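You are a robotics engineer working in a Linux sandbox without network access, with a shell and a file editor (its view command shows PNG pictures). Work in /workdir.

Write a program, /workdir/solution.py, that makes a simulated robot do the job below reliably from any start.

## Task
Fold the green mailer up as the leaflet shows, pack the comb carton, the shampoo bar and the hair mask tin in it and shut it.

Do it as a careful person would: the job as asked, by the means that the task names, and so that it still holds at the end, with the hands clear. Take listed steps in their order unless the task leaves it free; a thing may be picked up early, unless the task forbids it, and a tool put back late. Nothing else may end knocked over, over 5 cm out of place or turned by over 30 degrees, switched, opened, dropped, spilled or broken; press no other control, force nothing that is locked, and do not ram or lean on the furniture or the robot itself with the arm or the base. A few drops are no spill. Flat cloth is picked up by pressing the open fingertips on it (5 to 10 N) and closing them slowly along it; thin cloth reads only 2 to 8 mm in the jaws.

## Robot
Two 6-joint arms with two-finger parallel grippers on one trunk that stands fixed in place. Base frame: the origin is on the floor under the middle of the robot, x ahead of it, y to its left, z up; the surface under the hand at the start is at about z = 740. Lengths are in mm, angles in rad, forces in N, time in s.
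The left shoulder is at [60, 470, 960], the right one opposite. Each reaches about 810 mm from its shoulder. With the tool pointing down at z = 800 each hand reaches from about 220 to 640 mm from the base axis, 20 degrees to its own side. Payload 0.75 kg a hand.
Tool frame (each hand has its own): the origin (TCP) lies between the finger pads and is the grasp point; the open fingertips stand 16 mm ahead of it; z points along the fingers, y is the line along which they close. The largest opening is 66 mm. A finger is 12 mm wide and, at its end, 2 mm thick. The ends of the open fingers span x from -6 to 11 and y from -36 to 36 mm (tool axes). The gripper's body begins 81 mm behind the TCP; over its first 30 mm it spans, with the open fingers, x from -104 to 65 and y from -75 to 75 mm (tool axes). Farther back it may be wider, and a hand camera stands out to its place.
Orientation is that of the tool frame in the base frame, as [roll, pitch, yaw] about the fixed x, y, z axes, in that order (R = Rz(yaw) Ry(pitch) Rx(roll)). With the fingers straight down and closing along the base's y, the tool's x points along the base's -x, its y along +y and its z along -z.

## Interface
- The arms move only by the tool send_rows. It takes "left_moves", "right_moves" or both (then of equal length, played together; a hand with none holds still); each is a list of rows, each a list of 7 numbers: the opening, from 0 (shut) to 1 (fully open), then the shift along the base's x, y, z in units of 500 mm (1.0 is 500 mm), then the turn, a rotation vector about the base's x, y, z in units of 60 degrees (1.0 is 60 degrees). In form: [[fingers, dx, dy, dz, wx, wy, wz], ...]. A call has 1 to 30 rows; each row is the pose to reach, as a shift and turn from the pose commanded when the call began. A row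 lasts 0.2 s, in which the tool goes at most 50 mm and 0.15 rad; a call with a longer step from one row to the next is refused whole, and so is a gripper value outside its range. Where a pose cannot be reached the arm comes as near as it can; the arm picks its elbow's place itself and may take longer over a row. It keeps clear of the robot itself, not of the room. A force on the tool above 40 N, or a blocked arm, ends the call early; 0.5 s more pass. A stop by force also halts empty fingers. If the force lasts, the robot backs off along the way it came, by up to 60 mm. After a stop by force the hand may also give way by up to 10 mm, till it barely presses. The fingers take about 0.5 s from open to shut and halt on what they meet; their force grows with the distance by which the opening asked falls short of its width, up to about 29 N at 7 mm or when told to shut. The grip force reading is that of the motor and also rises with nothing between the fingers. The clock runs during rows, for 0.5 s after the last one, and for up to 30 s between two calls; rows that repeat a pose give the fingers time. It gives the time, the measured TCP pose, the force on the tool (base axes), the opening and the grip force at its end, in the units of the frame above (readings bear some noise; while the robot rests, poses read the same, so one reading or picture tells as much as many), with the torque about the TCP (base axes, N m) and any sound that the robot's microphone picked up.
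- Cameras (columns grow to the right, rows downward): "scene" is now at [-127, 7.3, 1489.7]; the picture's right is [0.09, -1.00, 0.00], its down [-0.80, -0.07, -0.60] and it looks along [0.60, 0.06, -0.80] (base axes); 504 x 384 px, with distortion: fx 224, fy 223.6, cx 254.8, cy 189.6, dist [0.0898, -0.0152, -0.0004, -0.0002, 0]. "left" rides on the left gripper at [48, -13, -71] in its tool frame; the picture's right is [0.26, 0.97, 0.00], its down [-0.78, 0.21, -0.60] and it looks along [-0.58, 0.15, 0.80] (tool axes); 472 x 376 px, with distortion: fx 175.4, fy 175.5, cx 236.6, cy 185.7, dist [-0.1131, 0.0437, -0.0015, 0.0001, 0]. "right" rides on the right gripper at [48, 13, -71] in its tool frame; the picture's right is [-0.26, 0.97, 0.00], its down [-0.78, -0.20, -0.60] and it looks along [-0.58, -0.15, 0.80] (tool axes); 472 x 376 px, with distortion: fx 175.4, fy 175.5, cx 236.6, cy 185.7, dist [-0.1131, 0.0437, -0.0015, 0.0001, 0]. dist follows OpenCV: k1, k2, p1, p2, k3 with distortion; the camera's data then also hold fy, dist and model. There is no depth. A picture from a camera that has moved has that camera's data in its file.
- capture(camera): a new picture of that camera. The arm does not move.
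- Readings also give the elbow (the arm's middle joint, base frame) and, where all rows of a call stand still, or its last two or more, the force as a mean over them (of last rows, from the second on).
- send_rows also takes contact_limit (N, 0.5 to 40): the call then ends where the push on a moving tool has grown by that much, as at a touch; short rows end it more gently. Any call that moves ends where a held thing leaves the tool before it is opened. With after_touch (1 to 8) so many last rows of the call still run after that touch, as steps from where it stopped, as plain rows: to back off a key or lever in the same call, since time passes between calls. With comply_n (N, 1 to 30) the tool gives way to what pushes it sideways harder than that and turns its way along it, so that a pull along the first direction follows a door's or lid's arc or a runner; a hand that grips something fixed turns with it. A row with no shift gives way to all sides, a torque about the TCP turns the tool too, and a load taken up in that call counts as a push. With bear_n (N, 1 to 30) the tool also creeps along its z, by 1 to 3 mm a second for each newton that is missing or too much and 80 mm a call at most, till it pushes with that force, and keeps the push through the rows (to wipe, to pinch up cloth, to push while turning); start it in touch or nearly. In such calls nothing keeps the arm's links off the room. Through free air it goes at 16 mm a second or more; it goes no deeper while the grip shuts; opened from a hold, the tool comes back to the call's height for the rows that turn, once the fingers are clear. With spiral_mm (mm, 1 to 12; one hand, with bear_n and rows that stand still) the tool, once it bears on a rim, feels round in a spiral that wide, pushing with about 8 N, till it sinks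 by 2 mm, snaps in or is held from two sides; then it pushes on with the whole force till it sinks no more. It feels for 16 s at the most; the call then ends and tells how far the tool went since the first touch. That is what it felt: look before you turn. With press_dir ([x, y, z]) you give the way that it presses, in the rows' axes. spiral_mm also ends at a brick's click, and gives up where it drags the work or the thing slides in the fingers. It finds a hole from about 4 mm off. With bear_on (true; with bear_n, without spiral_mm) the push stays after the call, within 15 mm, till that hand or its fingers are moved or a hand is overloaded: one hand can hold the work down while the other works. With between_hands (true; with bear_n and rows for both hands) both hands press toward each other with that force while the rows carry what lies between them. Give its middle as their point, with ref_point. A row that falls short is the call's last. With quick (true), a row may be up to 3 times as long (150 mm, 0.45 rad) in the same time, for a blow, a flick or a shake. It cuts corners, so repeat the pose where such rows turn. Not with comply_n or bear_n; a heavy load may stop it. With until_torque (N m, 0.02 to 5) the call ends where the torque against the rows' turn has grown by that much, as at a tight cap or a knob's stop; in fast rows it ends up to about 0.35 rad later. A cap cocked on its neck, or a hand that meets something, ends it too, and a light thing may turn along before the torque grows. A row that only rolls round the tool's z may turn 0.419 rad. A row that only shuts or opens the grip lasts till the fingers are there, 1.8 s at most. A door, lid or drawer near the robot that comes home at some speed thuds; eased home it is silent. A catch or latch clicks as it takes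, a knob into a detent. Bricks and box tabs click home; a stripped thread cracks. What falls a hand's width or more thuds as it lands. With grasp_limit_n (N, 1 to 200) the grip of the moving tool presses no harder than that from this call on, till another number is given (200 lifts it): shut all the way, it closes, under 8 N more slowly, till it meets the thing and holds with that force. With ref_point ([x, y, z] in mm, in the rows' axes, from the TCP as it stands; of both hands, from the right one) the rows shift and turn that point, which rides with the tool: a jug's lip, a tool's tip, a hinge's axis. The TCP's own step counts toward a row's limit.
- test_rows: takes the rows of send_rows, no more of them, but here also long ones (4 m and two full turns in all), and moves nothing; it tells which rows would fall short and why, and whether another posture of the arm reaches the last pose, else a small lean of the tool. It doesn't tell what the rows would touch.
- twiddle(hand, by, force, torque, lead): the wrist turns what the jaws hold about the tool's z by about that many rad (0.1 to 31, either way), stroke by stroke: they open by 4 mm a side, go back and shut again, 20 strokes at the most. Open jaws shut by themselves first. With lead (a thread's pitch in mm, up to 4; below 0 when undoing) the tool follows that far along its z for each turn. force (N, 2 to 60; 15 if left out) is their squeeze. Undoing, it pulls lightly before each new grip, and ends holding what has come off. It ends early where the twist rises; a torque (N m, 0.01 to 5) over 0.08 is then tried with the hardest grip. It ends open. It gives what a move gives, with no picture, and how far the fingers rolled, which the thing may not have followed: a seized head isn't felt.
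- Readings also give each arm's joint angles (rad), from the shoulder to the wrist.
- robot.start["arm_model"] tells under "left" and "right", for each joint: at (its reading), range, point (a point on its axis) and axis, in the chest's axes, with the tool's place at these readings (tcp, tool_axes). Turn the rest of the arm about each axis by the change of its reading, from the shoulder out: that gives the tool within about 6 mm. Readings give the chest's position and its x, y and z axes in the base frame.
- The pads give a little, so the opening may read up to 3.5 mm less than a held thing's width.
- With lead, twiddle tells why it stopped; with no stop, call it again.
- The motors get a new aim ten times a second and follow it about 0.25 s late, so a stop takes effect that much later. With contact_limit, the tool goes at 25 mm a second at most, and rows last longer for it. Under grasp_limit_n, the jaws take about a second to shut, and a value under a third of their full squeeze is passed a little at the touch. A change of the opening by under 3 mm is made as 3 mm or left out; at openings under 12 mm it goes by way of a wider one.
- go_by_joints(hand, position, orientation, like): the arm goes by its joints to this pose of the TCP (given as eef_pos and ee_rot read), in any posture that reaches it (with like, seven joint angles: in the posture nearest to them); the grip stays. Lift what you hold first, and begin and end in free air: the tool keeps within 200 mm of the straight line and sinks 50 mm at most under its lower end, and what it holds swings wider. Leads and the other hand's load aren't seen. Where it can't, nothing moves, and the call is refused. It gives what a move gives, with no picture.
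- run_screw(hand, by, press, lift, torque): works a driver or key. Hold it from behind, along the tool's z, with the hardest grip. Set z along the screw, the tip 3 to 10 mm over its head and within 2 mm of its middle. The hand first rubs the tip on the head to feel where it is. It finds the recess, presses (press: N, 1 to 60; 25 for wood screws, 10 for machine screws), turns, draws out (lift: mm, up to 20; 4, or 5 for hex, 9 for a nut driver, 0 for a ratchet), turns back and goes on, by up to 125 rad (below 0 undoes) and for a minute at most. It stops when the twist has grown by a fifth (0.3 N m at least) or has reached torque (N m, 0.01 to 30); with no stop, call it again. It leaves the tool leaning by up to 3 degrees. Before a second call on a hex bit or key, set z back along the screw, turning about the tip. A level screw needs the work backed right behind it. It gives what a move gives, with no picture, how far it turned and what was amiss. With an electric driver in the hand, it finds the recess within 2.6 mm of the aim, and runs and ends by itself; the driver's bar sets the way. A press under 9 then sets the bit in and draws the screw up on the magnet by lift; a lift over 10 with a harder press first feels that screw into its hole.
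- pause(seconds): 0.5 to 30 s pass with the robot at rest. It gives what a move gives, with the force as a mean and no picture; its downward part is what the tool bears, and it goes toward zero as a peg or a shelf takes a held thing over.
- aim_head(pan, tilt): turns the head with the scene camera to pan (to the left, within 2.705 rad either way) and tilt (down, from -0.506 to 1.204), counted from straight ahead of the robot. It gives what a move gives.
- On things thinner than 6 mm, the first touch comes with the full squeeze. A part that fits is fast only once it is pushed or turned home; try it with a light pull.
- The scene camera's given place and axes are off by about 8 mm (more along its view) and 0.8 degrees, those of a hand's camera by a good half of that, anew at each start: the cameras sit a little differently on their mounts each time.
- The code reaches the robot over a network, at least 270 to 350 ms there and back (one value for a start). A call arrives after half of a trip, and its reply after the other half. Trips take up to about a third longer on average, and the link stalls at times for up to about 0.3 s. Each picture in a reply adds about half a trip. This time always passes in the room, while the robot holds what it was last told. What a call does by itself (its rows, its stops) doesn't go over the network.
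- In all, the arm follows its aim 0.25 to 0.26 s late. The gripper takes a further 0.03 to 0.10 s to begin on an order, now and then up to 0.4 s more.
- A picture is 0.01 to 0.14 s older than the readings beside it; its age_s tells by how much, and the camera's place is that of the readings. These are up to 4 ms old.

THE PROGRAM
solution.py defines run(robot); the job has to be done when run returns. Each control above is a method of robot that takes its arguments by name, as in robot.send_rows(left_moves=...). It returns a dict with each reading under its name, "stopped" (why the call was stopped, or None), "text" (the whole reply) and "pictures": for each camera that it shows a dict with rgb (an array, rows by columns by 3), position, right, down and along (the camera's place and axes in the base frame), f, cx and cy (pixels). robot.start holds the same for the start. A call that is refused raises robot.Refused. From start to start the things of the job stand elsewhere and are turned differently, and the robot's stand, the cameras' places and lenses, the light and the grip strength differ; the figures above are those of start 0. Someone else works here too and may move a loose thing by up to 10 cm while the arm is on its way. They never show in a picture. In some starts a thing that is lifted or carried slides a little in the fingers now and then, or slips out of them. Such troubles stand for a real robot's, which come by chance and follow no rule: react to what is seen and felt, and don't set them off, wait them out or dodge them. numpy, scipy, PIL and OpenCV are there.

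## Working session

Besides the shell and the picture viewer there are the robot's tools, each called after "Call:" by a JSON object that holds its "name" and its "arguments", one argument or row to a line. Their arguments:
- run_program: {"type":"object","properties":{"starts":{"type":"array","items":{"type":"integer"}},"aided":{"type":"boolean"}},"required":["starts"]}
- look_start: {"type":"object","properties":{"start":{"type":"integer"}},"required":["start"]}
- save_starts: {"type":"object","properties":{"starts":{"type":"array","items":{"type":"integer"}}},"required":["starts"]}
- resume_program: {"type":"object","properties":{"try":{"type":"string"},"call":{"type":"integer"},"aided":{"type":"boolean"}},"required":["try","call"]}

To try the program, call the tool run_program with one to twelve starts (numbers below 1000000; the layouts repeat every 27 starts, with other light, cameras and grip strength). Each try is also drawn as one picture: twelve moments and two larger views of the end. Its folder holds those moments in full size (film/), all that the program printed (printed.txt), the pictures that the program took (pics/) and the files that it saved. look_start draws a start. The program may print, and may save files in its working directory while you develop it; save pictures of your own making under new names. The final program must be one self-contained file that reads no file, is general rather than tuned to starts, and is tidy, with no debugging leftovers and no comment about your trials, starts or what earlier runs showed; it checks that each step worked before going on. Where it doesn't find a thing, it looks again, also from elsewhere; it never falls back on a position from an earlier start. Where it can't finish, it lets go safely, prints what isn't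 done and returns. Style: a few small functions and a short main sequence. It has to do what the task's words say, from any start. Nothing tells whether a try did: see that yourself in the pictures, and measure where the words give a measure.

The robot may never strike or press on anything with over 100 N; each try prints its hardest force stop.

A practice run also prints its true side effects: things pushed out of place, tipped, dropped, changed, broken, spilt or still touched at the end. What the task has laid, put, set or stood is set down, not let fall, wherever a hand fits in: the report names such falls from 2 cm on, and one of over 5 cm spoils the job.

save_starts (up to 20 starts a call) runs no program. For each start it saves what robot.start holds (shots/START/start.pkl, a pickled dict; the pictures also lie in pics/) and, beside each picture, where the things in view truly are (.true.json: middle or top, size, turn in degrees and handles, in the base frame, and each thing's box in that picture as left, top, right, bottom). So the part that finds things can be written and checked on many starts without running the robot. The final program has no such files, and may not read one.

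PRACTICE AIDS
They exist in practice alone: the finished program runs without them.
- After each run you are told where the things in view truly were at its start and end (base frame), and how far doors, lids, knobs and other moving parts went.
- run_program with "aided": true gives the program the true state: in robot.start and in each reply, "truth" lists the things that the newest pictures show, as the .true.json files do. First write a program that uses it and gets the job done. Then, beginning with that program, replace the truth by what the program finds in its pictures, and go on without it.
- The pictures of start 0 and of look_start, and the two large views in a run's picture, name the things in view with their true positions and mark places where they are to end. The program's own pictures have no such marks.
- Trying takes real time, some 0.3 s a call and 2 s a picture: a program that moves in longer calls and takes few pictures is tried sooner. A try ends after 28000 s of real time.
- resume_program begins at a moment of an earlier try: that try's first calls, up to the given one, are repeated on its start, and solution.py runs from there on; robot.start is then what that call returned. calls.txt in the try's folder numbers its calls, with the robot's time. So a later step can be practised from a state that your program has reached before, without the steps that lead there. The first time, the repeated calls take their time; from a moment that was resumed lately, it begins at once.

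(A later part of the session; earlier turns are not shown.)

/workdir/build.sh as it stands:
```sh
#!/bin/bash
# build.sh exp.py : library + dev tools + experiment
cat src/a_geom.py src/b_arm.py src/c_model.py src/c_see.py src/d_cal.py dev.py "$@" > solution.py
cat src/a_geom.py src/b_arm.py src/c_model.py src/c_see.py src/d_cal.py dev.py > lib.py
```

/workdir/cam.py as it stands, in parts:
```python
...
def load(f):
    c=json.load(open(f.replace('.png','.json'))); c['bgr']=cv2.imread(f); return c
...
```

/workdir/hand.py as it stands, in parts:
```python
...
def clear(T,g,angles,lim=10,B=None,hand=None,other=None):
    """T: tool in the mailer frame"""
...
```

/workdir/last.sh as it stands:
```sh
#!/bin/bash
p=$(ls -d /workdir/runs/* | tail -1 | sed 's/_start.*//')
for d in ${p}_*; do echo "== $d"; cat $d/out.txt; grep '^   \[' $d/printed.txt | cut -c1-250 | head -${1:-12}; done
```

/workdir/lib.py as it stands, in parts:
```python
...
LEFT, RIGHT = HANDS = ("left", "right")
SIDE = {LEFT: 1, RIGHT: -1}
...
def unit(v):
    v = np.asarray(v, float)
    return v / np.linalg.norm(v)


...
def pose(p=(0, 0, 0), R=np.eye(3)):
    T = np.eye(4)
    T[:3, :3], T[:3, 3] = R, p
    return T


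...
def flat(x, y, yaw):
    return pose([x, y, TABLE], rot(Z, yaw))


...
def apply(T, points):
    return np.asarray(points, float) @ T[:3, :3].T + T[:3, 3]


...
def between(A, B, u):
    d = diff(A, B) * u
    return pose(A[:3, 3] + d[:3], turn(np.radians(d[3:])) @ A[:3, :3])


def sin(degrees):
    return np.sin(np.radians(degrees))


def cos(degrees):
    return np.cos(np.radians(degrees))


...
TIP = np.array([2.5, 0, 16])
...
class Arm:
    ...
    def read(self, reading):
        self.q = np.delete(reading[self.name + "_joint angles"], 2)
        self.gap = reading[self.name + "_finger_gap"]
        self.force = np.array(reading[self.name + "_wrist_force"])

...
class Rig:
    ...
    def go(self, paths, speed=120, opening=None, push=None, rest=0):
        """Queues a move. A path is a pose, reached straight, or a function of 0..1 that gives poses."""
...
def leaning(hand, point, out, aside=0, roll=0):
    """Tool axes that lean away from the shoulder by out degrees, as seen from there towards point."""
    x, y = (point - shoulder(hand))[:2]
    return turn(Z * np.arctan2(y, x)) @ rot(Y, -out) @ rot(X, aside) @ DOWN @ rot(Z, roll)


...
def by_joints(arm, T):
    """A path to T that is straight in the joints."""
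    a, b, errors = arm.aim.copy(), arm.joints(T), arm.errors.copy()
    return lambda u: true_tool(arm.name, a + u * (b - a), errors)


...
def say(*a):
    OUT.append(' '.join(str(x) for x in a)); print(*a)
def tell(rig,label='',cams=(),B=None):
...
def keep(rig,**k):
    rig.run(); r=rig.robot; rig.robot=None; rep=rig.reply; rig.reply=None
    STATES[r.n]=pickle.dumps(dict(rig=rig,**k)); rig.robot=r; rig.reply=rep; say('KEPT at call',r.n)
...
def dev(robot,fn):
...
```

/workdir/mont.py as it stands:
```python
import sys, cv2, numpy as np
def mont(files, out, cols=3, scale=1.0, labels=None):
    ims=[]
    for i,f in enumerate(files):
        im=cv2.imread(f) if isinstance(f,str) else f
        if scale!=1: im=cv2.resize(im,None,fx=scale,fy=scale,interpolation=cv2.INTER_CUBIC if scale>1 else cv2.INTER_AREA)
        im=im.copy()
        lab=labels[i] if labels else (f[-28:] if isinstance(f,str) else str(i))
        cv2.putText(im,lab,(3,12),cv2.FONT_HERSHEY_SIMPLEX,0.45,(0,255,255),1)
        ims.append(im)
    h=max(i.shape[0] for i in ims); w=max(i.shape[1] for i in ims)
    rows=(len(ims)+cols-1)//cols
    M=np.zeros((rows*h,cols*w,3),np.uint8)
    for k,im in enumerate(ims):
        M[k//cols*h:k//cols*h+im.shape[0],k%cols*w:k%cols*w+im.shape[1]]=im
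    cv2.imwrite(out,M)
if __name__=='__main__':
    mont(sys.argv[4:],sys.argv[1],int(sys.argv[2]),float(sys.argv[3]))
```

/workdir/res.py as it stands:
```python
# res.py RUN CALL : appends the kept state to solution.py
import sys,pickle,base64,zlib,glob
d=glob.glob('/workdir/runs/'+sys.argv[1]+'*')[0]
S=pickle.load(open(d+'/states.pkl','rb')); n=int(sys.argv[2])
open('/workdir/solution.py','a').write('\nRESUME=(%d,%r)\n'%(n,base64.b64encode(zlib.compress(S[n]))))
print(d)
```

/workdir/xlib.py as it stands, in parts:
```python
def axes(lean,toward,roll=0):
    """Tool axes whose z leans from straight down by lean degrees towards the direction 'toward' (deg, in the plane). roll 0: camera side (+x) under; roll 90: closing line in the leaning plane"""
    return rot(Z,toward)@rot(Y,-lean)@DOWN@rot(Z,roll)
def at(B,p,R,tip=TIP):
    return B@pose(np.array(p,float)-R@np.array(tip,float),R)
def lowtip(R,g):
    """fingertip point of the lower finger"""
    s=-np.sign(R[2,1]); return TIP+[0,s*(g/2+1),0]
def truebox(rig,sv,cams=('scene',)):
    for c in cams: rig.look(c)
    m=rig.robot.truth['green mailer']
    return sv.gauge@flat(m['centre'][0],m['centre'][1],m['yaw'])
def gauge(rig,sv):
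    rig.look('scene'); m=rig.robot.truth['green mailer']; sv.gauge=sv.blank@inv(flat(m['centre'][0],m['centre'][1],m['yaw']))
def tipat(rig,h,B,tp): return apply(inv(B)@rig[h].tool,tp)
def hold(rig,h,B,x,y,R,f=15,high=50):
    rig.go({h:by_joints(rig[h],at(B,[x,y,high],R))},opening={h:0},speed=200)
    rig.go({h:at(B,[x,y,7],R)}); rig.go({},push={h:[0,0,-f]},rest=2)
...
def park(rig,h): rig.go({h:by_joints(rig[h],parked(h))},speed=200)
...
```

View /workdir/v/a.png

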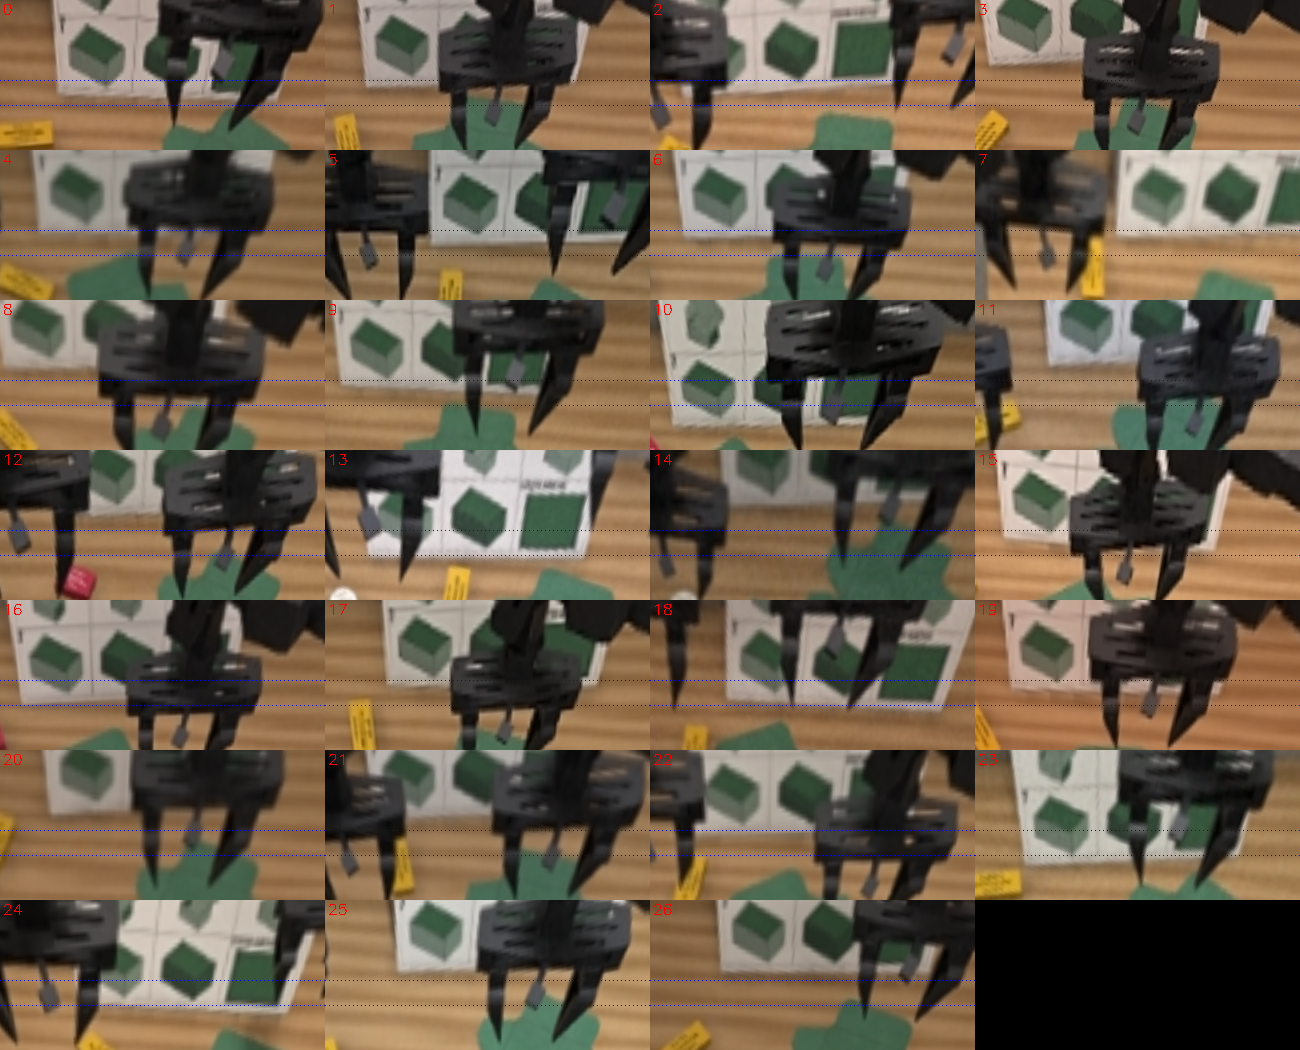

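```bash
cd /workdir; cat >> xlib.py <<'E'
def drag(rig,B,poses,f=6):
    """two tips"""
    mid=between(B,poses[-1],.5); P={h:mid[:3,:3].T@[0,110*SIDE[h],0] for h in HANDS}
    def T(h,G,z):
        p=apply(G,P[h]+z*Z); R=leaning(h,p,30 if h==LEFT else 10,0,0) if h==LEFT else axes(20,100,90)
        return pose(p-R@TIP,R)
    rig.go({h:by_joints(rig[h],T(h,B,50)) for h in HANDS},opening={h:0 for h in HANDS},speed=200)
    rig.go({h:T(h,B,6) for h in HANDS}); rig.go({},push={h:[0,0,-f] for h in HANDS},rest=2)
    for G in poses:
        rig.go({h:(lambda u,h=h:T(h,between(B,G,u),6)) for h in HANDS},speed=50,rest=1); B=G
    rig.go({h:T(h,B,60) for h in HANDS},push={h:[0,0,0] for h in HANDS})
STATION=flat(315,-140,-135)
E
cat > e10.py <<'E'
def front_axes(u): return axes(25,90,90)
def main(rig,sv):
    B=sv.blank; gauge(rig,sv)
    drag(rig,B,[flat(315,-140,-98),STATION]); park(rig,LEFT); B=truebox(rig,sv); tell(rig,'dragged',B=B)
    hold(rig,RIGHT,B,35,35,axes(42,195,0))
    keep(rig,sv=sv)
    h=LEFT; g=40; R=front_axes(0); tp=lowtip(R,g)
    def t(l,c=('left',)):
        tell(rig,l,c,B=B); say('   tip',tipat(rig,h,B,tp))
    P=lambda r,a,u=0: at(B,[-65,-59-r*cos(a),z0+r*sin(a)],front_axes(u),tp)
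    z0=40; rig.go({h:by_joints(rig[h],P(81,0))},speed=200,opening={h:g})
    z0=0; rig.go({h:P(81,0)},speed=60); rig.go({},push={h:[0,0,-3]},rest=1); t('down')
    z0=tipat(rig,h,B,tp)[2]
    rig.go({h:P(63,0)},speed=20,push={h:[0,0,-2]},rest=1); t('edge')
    rig.go({h:P(63,5)},speed=8,push={h:[0,0,0]}); t('up5')
    rig.go({h:lambda u:P(63+2*u,5+35*u,u*.3)},speed=40); t('40')
    rig.go({h:lambda u:P(65,40+35*u,.3+.7*u)},speed=40,rest=5); t('75')
    rig.go({h:lambda u:P(65+20*min(1,4*u),75-50*u,1)},speed=60); t('off')
    rig.go({h:P(52,25,1)},speed=60); t('in')
    z0=1.5
    rig.go({h:lambda u:P(52,25+120*u,1)},speed=60,rest=20); t('145')
    rig.go({h:lambda u:P(52,145-80*u,1)},speed=60,rest=3); t('rel')
    rig.go({h:pose([0,0,80])@rig[h].goal}); t('up',['left','right','scene'])
    keep(rig,sv=sv)
def run(robot): dev(robot,main)
E
cat > chk.py <<'E'
from hand import *
exec(open('e10.py').read())
B=STATION; TR=at(I,[35,35,3],axes(42,195,0)); g=40; tp=lowtip(front_axes(0),g); print(tp,front_axes(0)*10)
print(clear(TR,0,{'front':150},B=B,hand=RIGHT))
for r,a,u,w in((81,0,0,0),(71,0,0,0),(71,40,.3,40),(71,75,1,75),(85,25,1,42),(52,25,1,42),(52,90,1,92),(52,145,1,148)):
    T=at(I,[-65,-59-r*cos(a),r*sin(a)],front_axes(u),tp)
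    print(a,apply(T,tp*[1,-1,1]),clear(T,g,{'front':w},lim=6,B=B,hand=LEFT,other=(TR,0)))
E
./build.sh xlib.py e10.py; python3 res.py 011 32; python3 chk.py
```

```text
/workdir/runs/011_start9
[  2.5 -21.   16. ] [[-10.   -0.    0. ]
 [  0.    9.1   4.2]
 [ -0.    4.2  -9.1]]
['fing-floor 5', 'margin 0.02']
0 [ -65.  -101.9   17.7] ['fing-platform 197', 'rail-platform 175', 'body-platform 189', 'mount-platform 150', 'margin 0.31', 'other 135']
0 [-65.  -91.9  17.7] ['rail-platform 182', 'body-platform 196', 'mount-platform 157', 'margin 0.33', 'other 127']
40 [-65.  -75.3  63.4] ['margin 0.46', 'other 107']
75 [-65.  -39.3  86.3] ['margin 0.54', 'other 86']
25 [-65.  -98.   53.7] ['fing-platform 200', 'rail-platform 187', 'margin 0.40', 'other 126']
25 [-65.  -68.1  39.7] ['fing-front 4', 'margin 0.42', 'other 103']
90 [-65.  -20.9  69.7] ['margin 0.46', 'other 73']
145 [-65.   21.7  47.6] ['margin 0.28', 'other 34']
```

```bash
cd /workdir; sed -i 's/axes(25,90,90)/axes(15,90,-90)/; s/axes(42,195,0)/axes(30,210,0)/; s/\[-65,/[-72,/' e10.py chk.py; ./build.sh xlib.py e10.py; python3 res.py 011 32; python3 chk.py
```

```text
/workdir/runs/011_start9
[ 2.5 21.  16. ] [[10.  -0.   0. ]
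 [-0.  -9.7  2.6]
 [-0.  -2.6 -9.7]]
['fing-floor 8', 'margin 0.21']
0 [-72.  -99.4  10.9] ['rail-platform 198', 'cam-platform 198', 'margin 0.51', 'other 103']
0 [-72.  -89.4  10.9] ['margin 0.48', 'other 95']
40 [-72.  -72.8  56.5] ['margin 0.53', 'other 76']
75 [-72.  -36.8  79.5] ['margin 0.46', 'other 54']
25 [-72.  -95.5  46.8] ['margin 0.57', 'other 93']
25 [-72.  -65.6  32.8] ['fing-front 0', 'fing-left front ear 6', 'margin 0.47', 'other 73']
90 [-72.  -18.4  62.9] ['fing-front 4', 'margin 0.37', 'other 36']
145 [-72.   24.2  40.7] ['margin 0.13', 'other 15']
```

Call:
{"name": "resume_program", "arguments": {
  "try": "runs/011_start9",
  "call": 32,
  "aided": true
}}

```text
start 9: the program ran to its end; ended at 103 s after 6 calls; force stops 0; side effects: order box is still touched; picture: runs/020_start9/film.png
truly, at the start (base frame, mm): green mailer middle [345.0, -78.0, 741.0], turned -98.0 degrees; comb carton middle [568.0, 249.0, 748.0], turned 157.0 degrees; green mailer inside top [349.0, -79.0, 743.0], turned -98.0 degrees; shampoo bar middle [431.0, 246.0, 750.0], turned 174.0 degrees; hair mask tin middle [485.0, 117.0, 749.0], turned -18.0 degrees; green mailer left inner wall middle [374.0, 126.0, 741.0], turned to 0.0 degrees (shut 90.0, open 0.0); green mailer front wall middle [252.0, -65.0, 741.0], turned to 0.0 degrees (shut 90.0, open 0.0); green mailer back wall middle [439.0, -91.0, 741.0], turned to -0.0 degrees (shut 90.0, open 0.0); green mailer right outer wall middle [327.0, -206.0, 741.0], turned to -0.0 degrees (shut 90.0, open 0.0); green mailer left wall top middle [368.0, 88.0, 741.0], turned to 0.0 degrees (shut 90.0, open 0.0); green mailer right front ear middle [237.0, -180.0, 741.0], turned to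 -0.0 degrees (shut 90.0, open 0.0); green mailer right back ear middle [421.0, -206.0, 741.0], turned to 0.0 degrees (shut 90.0, open 0.0); green mailer right wall top middle [322.0, -244.0, 741.0], turned to 0.0 degrees (shut 90.0, open 0.0); green mailer left outer wall middle [363.0, 50.0, 741.0], turned to -0.0 degrees (shut 90.0, open 0.0); green mailer left front ear middle [269.0, 50.0, 741.0], turned to -0.0 degrees (shut 90.0, open 0.0); green mailer left back ear middle [453.0, 24.0, 741.0], turned to 0.0 degrees (shut 90.0, open 0.0)
truly, at the end (base frame, mm): green mailer middle [369.0, -144.0, 741.0], turned -104.0 degrees; comb carton middle [568.0, 249.0, 748.0], turned 157.0 degrees; green mailer inside top [373.0, -145.0, 743.0], turned -104.0 degrees; shampoo bar middle [431.0, 246.0, 750.0], turned 174.0 degrees; hair mask tin middle [485.0, 117.0, 749.0], turned -18.0 degrees; green mailer left front ear middle [308.0, -8.0, 742.0], turned to 0.1 degrees (shut 90.0, open 0.0); green mailer back wall middle [461.0, -167.0, 741.0], turned to -0.0 degrees (shut 90.0, open 0.0); green mailer front wall middle [278.0, -120.0, 742.0], turned to 0.0 degrees (shut 90.0, open 0.0); green mailer right outer wall middle [337.0, -269.0, 742.0], turned to 0.0 degrees (shut 90.0, open 0.0); green mailer right back ear middle [430.0, -280.0, 742.0], turned to 0.0 degrees (shut 90.0, open 0.0); green mailer right wall top middle [327.0, -306.0, 742.0], turned to 0.0 degrees (shut 90.0, open 0.0); green mailer left outer wall middle [401.0, -19.0, 742.0], turned to 0.0 degrees (shut 90.0, open 0.0); green mailer right front ear middle [250.0, -233.0, 742.0], turned to 0.0 degrees (shut 90.0, open 0.0); green mailer lid middle [551.0, -190.0, 742.0], turned to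 0.0 degrees (shut 90.0, open 0.0); green mailer left wall top middle [411.0, 19.0, 742.0], turned to 0.0 degrees (shut 90.0, open 0.0); green mailer right lid wing middle [524.0, -295.0, 742.0], turned to 0.0 degrees (shut 90.0, open 0.0)
truly, parts that move: green mailer left inner wall turns from 90 (shut) to 0 (open) degrees: 0 at the start, 0 to 0 on the way, 0 at the end; green mailer front wall turns from 90 (shut) to 0 (open) degrees: 0 at the start, 0 to 0 on the way, 0 at the end; green mailer back wall turns from 90 (shut) to 0 (open) degrees: -0 at the start, -0 to -0 on the way, -0 at the end; green mailer right outer wall turns from 90 (shut) to 0 (open) degrees: -0 at the start, -0 to -0 on the way, 0 at the end; green mailer left wall top turns from 90 (shut) to 0 (open) degrees: 0 at the start, 0 to 0 on the way, 0 at the end; green mailer right front ear turns from 90 (shut) to 0 (open) degrees: -0 at the start, -0 to -0 on the way, 0 at the end; green mailer right back ear turns from 90 (shut) to 0 (open) degrees: 0 at the start, 0 to 0 on the way, 0 at the end; green mailer right wall top turns from 90 (shut) to 0 (open) degrees: 0 at the start, 0 to 0 on the way, 0 at the end
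```

```bash
cd /workdir; ./last.sh | sed 's/| r .*//' 
```

```text
== /workdir/runs/020_start9
[36 90s] dragged box[369, -144, 742] -104 t0 |  
KEPT at call 37
Traceback (most recent call last):
  File "solution.py", line 605, in dev
    k=_U(io.BytesIO(zlib.decompress(base64.b64decode(st[1])))).load(); k['rig'].robot=spy; k['rig'].reply=robot.start; fn(**k)
                                                                                                                       ~~^^^^^
  File "solution.py", line 676, in main
    z0=0; rig.go({h:P(81,0)},speed=60); rig.go({},push={h:[0,0,-3]},rest=1); t('down')
                                                                             ~^^^^^^^^
  File "solution.py", line 673, in t
    tell(rig,l,c,B=B); say('   tip',tipat(rig,h,B,tp))
    ~~~~^^^^^^^^^^^^^
  File "solution.py", line 581, in tell
    rig.run(); r=rig.robot; n0=r.n
    ~~~~~~~^^
  File "solution.py", line 286, in run
    raise Failed(self.reply["stopped"] or "short")
<run_path>.Failed: short

   [38] ["left hand out of reach, approached as far as the arm can: row 23 (row 23: the arm would meet the robot's body; short by 4.0 mm and 0.0 rad)"]
```

```bash
cd /workdir; cat > lg.py <<'E'
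import pickle,sys,glob,numpy as np
d=glob.glob('runs/'+sys.argv[1]+'*')[0]
for n,name,k,o in pickle.load(open(d+'/log.pkl','rb')):
    if name=='send_rows' and int(sys.argv[2])<=n<=int(sys.argv[3]):
        m=[t for t in o.get('truth',[]) if t['name']=='green mailer']
        print(n,len(k['left_moves']),o['t'],[(o[h+'_eef_pos'],o[h+'_wrist_force']) for h in ('left','right')],m and (m[0]['centre'],m[0]['yaw']))
E
python3 lg.py 020 0 40; python3 mont.py v/a.png 3 0.9 $(ls runs/020_start9/film/*.png | tail -6); ls runs/020_start9/film
```

```text
34 30 86.2 [([332.3, -34.5, 761.2], [-12.5, 12.7, 11.8]), ([291.2, -250.5, 755.1], [10.6, 4.1, -8.4])] ([362.0, -142.0, 742.0], -104.0)
35 17 90.5 [([344.5, 340.6, 976.2], [12.1, -6.2, 1.1]), ([286.7, -245.1, 812.7], [1.4, 0.0, -10.2])] ([369.0, -144.0, 742.0], -104.0)
37 25 96.8 [([343.2, 341.8, 976.4], [2.1, -0.2, -0.8]), ([383.5, -191.7, 753.8], [4.9, -1.0, 22.3])] ([369.0, -144.0, 741.0], -104.0)
38 27 102.3 [([265.6, -42.6, 784.6], [-0.6, 5.4, 4.2]), ([383.5, -191.9, 754.1], [-5.4, -3.6, 13.5])] ([369.0, -144.0, 741.0], -104.0)
00_74s.png
01_79s.png
02_79s.png
03_86s.png
04_86s.png
05_91s.png
06_91s.png
07_97s.png
08_97s.png
09_102s.png
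10_102s.png
11_103s.png
```

View /workdir/v/a.png

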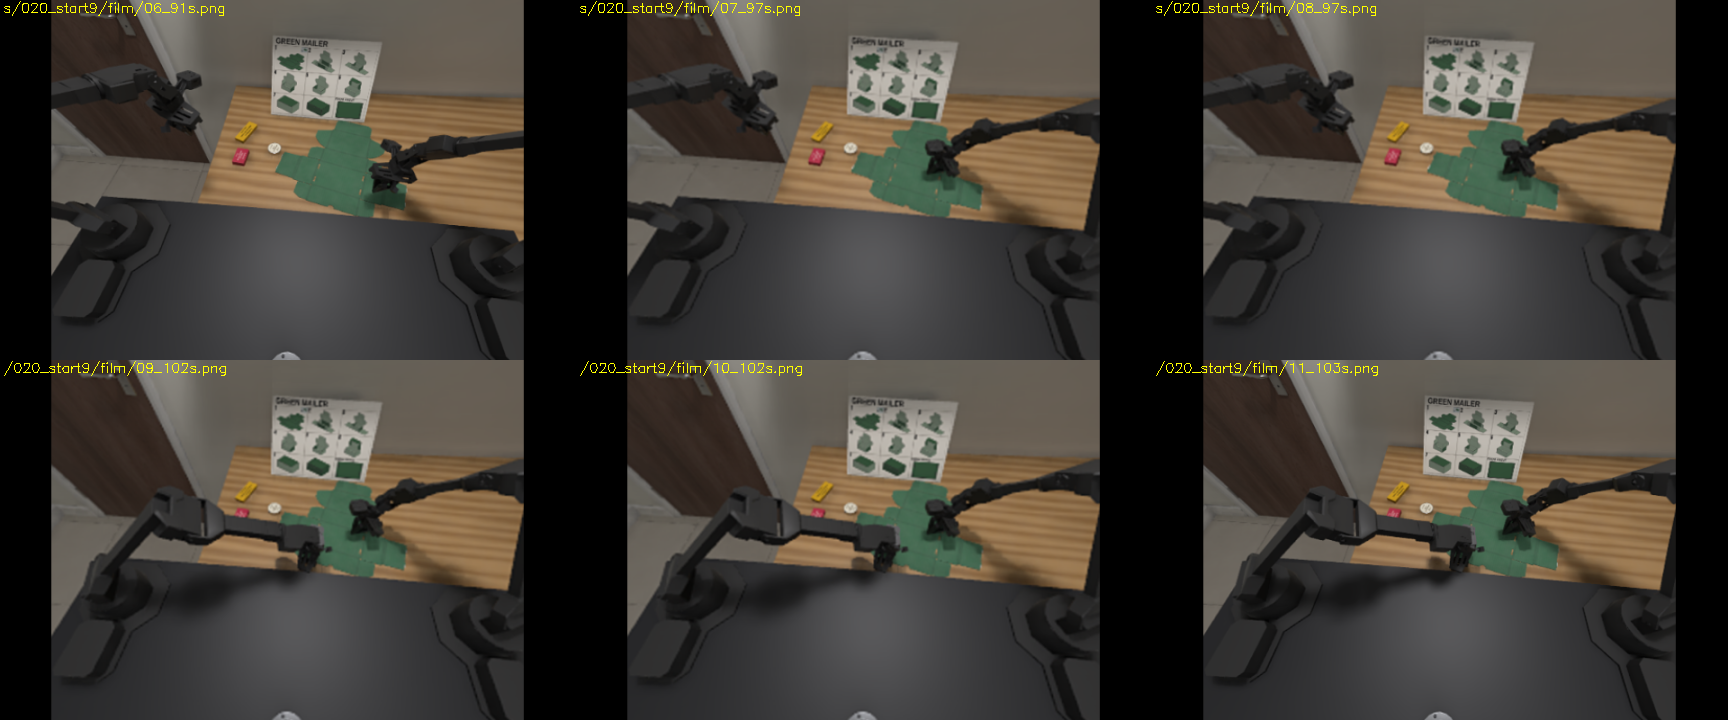

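```bash
cd /workdir; python3 - <<'E'
s=open('xlib.py').read()
s=s.replace("""    rig.go({h:T(h,B,6) for h in HANDS}); rig.go({},push={h:[0,0,-f] for h in HANDS},rest=2)
    for G in poses:
        rig.go({h:(lambda u,h=h:T(h,between(B,G,u),6)) for h in HANDS},speed=50,rest=1); B=G
""","""    rig.go({h:T(h,B,5) for h in HANDS}); rig.go({},push={h:[0,0,-f] for h in HANDS},rest=2); rig.run()
    z={h:tipat(rig,h,B,TIP)[2] for h in HANDS}; say(z)
    for G in poses:
        rig.go({h:(lambda u,h=h:T(h,between(B,G,u),z[h])) for h in HANDS},speed=50,rest=1); B=G; tell(rig,'drag',B=G)
""").replace("def drag(rig,B,poses,f=6)","def drag(rig,B,poses,f=10)")
open('xlib.py','w').write(s)
E
./build.sh xlib.py e10.py; python3 res.py 011 32
```

```text
/workdir/runs/011_start9
```

Call:
{"name": "resume_program", "arguments": {
  "try": "runs/011_start9",
  "call": 32,
  "aided": true
}}

```text
start 9: the program ran to its end; ended at 103 s after 8 calls; force stops 0; side effects: order box is still touched; picture: runs/021_start9/film.png
truly, at the start (base frame, mm): green mailer middle [345.0, -78.0, 741.0], turned -98.0 degrees; comb carton middle [568.0, 249.0, 748.0], turned 157.0 degrees; green mailer inside top [349.0, -79.0, 743.0], turned -98.0 degrees; shampoo bar middle [431.0, 246.0, 750.0], turned 174.0 degrees; hair mask tin middle [485.0, 117.0, 749.0], turned -18.0 degrees; green mailer left inner wall middle [374.0, 126.0, 741.0], turned to 0.0 degrees (shut 90.0, open 0.0); green mailer front wall middle [252.0, -65.0, 741.0], turned to 0.0 degrees (shut 90.0, open 0.0); green mailer back wall middle [439.0, -91.0, 741.0], turned to -0.0 degrees (shut 90.0, open 0.0); green mailer right outer wall middle [327.0, -206.0, 741.0], turned to -0.0 degrees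 (shut 90.0, open 0.0); green mailer left wall top middle [368.0, 88.0, 741.0], turned to 0.0 degrees (shut 90.0, open 0.0); green mailer right front ear middle [237.0, -180.0, 741.0], turned to -0.0 degrees (shut 90.0, open 0.0); green mailer right back ear middle [421.0, -206.0, 741.0], turned to 0.0 degrees (shut 90.0, open 0.0); green mailer right wall top middle [322.0, -244.0, 741.0], turned to 0.0 degrees (shut 90.0, open 0.0); green mailer left outer wall middle [363.0, 50.0, 741.0], turned to -0.0 degrees (shut 90.0, open 0.0); green mailer left front ear middle [269.0, 50.0, 741.0], turned to -0.0 degrees (shut 90.0, open 0.0); green mailer left back ear middle [453.0, 24.0, 741.0], turned to 0.0 degrees (shut 90.0, open 0.0)
truly, at the end (base frame, mm): green mailer middle [329.0, -146.0, 741.0], turned -123.0 degrees; comb carton middle [568.0, 249.0, 748.0], turned 157.0 degrees; green mailer inside top [332.0, -149.0, 743.0], turned -123.0 degrees; shampoo bar middle [431.0, 246.0, 750.0], turned 174.0 degrees; hair mask tin middle [485.0, 117.0, 749.0], turned -18.0 degrees; green mailer left front ear middle [315.0, 2.0, 742.0], turned to 0.1 degrees (shut 90.0, open 0.0); green mailer back wall middle [408.0, -199.0, 741.0], turned to 0.0 degrees (shut 90.0, open 0.0); green mailer front wall middle [250.0, -95.0, 742.0], turned to 0.0 degrees (shut 90.0, open 0.0); green mailer right back ear middle [343.0, -295.0, 742.0], turned to 0.0 degrees (shut 90.0, open 0.0); green mailer right outer wall middle [258.0, -254.0, 742.0], turned to 0.0 degrees (shut 90.0, open 0.0); green mailer right wall top middle [237.0, -287.0, 742.0], turned to 0.1 degrees (shut 90.0, open 0.0); green mailer left outer wall middle [400.0, -39.0, 741.0], turned to -0.0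 degrees (shut 90.0, open 0.0); green mailer right front ear middle [187.0, -192.0, 742.0], turned to 0.0 degrees (shut 90.0, open 0.0); green mailer lid middle [486.0, -250.0, 741.0], turned to 0.0 degrees (shut 90.0, open 0.0); green mailer left wall top middle [421.0, -6.0, 742.0], turned to 0.1 degrees (shut 90.0, open 0.0); green mailer right lid wing middle [426.0, -340.0, 742.0], turned to 0.0 degrees (shut 90.0, open 0.0)
truly, parts that move: green mailer left inner wall turns from 90 (shut) to 0 (open) degrees: 0 at the start, 0 to 0 on the way, 0 at the end; green mailer front wall turns from 90 (shut) to 0 (open) degrees: 0 at the start, 0 to 0 on the way, 0 at the end; green mailer back wall turns from 90 (shut) to 0 (open) degrees: -0 at the start, -0 to -0 on the way, 0 at the end; green mailer right outer wall turns from 90 (shut) to 0 (open) degrees: -0 at the start, -0 to -0 on the way, 0 at the end; green mailer left wall top turns from 90 (shut) to 0 (open) degrees: 0 at the start, 0 to 0.1 on the way, 0.1 at the end; green mailer right front ear turns from 90 (shut) to 0 (open) degrees: -0 at the start, -0 to -0 on the way, 0 at the end; green mailer right back ear turns from 90 (shut) to 0 (open) degrees: 0 at the start, 0 to 0 on the way, 0 at the end; green mailer right wall top turns from 90 (shut) to 0 (open) degrees: 0 at the start, 0 to 0.1 on the way, 0.1 at the end
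```

```bash
cd /workdir; ./last.sh | sed '5,$s/| r .*//' 
```

```text
== /workdir/runs/021_start9
{'left': np.float64(6.051195632560226), 'right': np.float64(2.005695634759798)}
[35 86s] drag box[331, -134, 741] -99 t0 |  | l [-107  -43    7] e[-9  6  1] F[-2 21 17] g0 | r [98 50  3] e[0 0 1] F[10  7 -1] g0
[36 88s] drag box[329, -148, 741] -123 t0 |  | l [-90 -55   6] e[ 8 -6  0] F[-14  13  19] g0 | r [98 53  2] e[0 4 0] F[11  2  1] g0
[38 92s] dragged box[329, -146, 742] -123 t0 |  
KEPT at call 39
Traceback (most recent call last):
  File "solution.py", line 605, in dev
    k=_U(io.BytesIO(zlib.decompress(base64.b64decode(st[1])))).load(); k['rig'].robot=spy; k['rig'].reply=robot.start; fn(**k)
                                                                                                                       ~~^^^^^
  File "solution.py", line 677, in main
    z0=0; rig.go({h:P(81,0)},speed=60); rig.go({},push={h:[0,0,-3]},rest=1); t('down')
                                                                             ~^^^^^^^^
  File "solution.py", line 674, in t
    tell(rig,l,c,B=B); say('   tip',tipat(rig,h,B,tp))
    ~~~~^^^^^^^^^^^^^
  File "solution.py", line 581, in tell
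    rig.run(); r=rig.robot; n0=r.n
    ~~~~~~~^^
  File "solution.py", line 286, in run
    raise Failed(self.reply["stopped"] or "short")
<run_path>.Failed: short

   [40] ["left hand out of reach, approached as far as the arm can: row 21 (row 21: the arm would meet the robot's body; short by 5.0 mm and 0.0 rad)"]
```

```bash
cd /workdir; python3 - <<'E'
s=open('xlib.py').read()
s=s.replace("""P={h:mid[:3,:3].T@[0,110*SIDE[h],0] for h in HANDS}""","""c=min(([128,0,0],[116,92,0],[116,-92,0]),key=lambda c:(mid[:3,:3]@unit(c))[1]); P={h:-SIDE[h]*np.array(c) for h in HANDS}""")
s=s.replace("STATION=flat(315,-140,-135)","STATION=flat(330,-140,-137)")
open('xlib.py','w').write(s)
s=open('e10.py').read()
s=s.replace("drag(rig,B,[flat(315,-140,-98),STATION]); park(rig,LEFT);","drag(rig,B,[flat(325,-150,-100),flat(330,-140,-140)]); B=truebox(rig,sv); drag(rig,B,[STATION]); park(rig,LEFT);")
open('e10.py','w').write(s)
E
./build.sh xlib.py e10.py; python3 res.py 011 32
```

```text
/workdir/runs/011_start9
```

Call:
{"name": "resume_program", "arguments": {
  "try": "runs/011_start9",
  "call": 32,
  "aided": true
}}

```text
start 9: the program ran to its end; ended at 79 s after 1 calls; force stops 0; side effects: none; picture: runs/022_start9/film.png
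truly, at the start (base frame, mm): green mailer middle [345.0, -78.0, 741.0], turned -98.0 degrees; comb carton middle [568.0, 249.0, 748.0], turned 157.0 degrees; green mailer inside top [349.0, -79.0, 743.0], turned -98.0 degrees; shampoo bar middle [431.0, 246.0, 750.0], turned 174.0 degrees; hair mask tin middle [485.0, 117.0, 749.0], turned -18.0 degrees; green mailer left inner wall middle [374.0, 126.0, 741.0], turned to 0.0 degrees (shut 90.0, open 0.0); green mailer front wall middle [252.0, -65.0, 741.0], turned to 0.0 degrees (shut 90.0, open 0.0); green mailer back wall middle [439.0, -91.0, 741.0], turned to -0.0 degrees (shut 90.0, open 0.0); green mailer right outer wall middle [327.0, -206.0, 741.0], turned to -0.0 degrees (shut 90.0, open 0.0); green mailer left wall top middle [368.0, 88.0, 741.0], turned to 0.0 degrees (shut 90.0, open 0.0); green mailer right front ear middle [237.0, -180.0, 741.0], turned to -0.0 degrees (shut 90.0, open 0.0); green mailer right back ear middle [421.0, -206.0, 741.0], turned to 0.0 degrees (shut 90.0, open 0.0); green mailer right wall top middle [322.0, -244.0, 741.0], turned to 0.0 degrees (shut 90.0, open 0.0); green mailer left outer wall middle [363.0, 50.0, 741.0], turned to -0.0 degrees (shut 90.0, open 0.0); green mailer left front ear middle [269.0, 50.0, 741.0], turned to -0.0 degrees (shut 90.0, open 0.0); green mailer left back ear middle [453.0, 24.0, 741.0], turned to 0.0 degrees (shut 90.0, open 0.0)
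truly, at the end (base frame, mm): green mailer middle [345.0, -78.0, 741.0], turned -98.0 degrees; comb carton middle [568.0, 249.0, 748.0], turned 157.0 degrees; green mailer inside top [349.0, -79.0, 743.0], turned -98.0 degrees; shampoo bar middle [431.0, 246.0, 750.0], turned 174.0 degrees; hair mask tin middle [485.0, 117.0, 749.0], turned -18.0 degrees; green mailer right inner wall middle [316.0, -282.0, 741.0], turned to 0.0 degrees (shut 90.0, open 0.0); green mailer right wall top middle [322.0, -244.0, 741.0], turned to 0.0 degrees (shut 90.0, open 0.0); green mailer right outer wall middle [327.0, -206.0, 741.0], turned to -0.0 degrees (shut 90.0, open 0.0); green mailer right back ear middle [421.0, -206.0, 741.0], turned to 0.0 degrees (shut 90.0, open 0.0); green mailer right front ear middle [237.0, -180.0, 741.0], turned to -0.0 degrees (shut 90.0, open 0.0); green mailer left inner wall middle [374.0, 126.0, 741.0], turned to 0.0 degrees (shut 90.0, open 0.0); green mailer right lid wing middle [516.0, -212.0, 741.0], turned to 0.0 degrees (shut 90.0, open 0.0); green mailer left wall top middle [368.0, 88.0, 741.0], turned to 0.0 degrees (shut 90.0, open 0.0); green mailer back wall middle [439.0, -91.0, 741.0], turned to -0.0 degrees (shut 90.0, open 0.0); green mailer left outer wall middle [363.0, 50.0, 741.0], turned to -0.0 degrees (shut 90.0, open 0.0); green mailer left front ear middle [269.0, 50.0, 741.0], turned to -0.0 degrees (shut 90.0, open 0.0)
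truly, parts that move: green mailer left inner wall turns from 90 (shut) to 0 (open) degrees: 0 at the start, 0 to 0 on the way, 0 at the end; green mailer front wall turns from 90 (shut) to 0 (open) degrees: 0 at the start, 0 to 0 on the way, 0 at the end; green mailer back wall turns from 90 (shut) to 0 (open) degrees: -0 at the start, -0 to -0 on the way, -0 at the end; green mailer right outer wall turns from 90 (shut) to 0 (open) degrees: -0 at the start, -0 to -0 on the way, -0 at the end; green mailer left wall top turns from 90 (shut) to 0 (open) degrees: 0 at the start, 0 to 0 on the way, 0 at the end; green mailer right front ear turns from 90 (shut) to 0 (open) degrees: -0 at the start, -0 to -0 on the way, -0 at the end; green mailer right back ear turns from 90 (shut) to 0 (open) degrees: 0 at the start, 0 to 0 on the way, 0 at the end; green mailer right wall top turns from 90 (shut) to 0 (open) degrees: 0 at the start, 0 to 0 on the way, 0 at the end
```

```bash
cd /workdir; ./last.sh | sed '8,$s/| r .*//' 
```

```text
== /workdir/runs/022_start9
tion.py", line 605, in dev
    k=_U(io.BytesIO(zlib.decompress(base64.b64decode(st[1])))).load(); k['rig'].robot=spy; k['rig'].reply=robot.start; fn(**k)
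                                                                                                                       ~~^^^^^
  File "solution.py", line 669, in main
    drag(rig,B,[flat(325,-150,-100),flat(330,-140,-140)]); B=truebox(rig,sv); drag(rig,B,[STATION]); park(rig,LEFT); B=truebox(rig,sv); tell(rig,'dragged',B=B)
    ~~~~^^^^^^^^^^^^^^^^^^^^^^^^^^^^^^^^^^^^^^^^^^^^^^^^^
  File "solution.py", line 660, in drag
    rig.go({h:T(h,B,5) for h in HANDS}); rig.go({},push={h:[0,0,-f] for h in HANDS},rest=2); rig.run()
    ~~~~~~^^^^^^^^^^^^^^^^^^^^^^^^^^^^^
  File "solution.py", line 249, in go
    raise Failed(f"the {hand} hand cannot reach {poses[-1][:3, 3].round()}")
<run_path>.Failed: the left hand cannot reach [262.  55. 760.]
```

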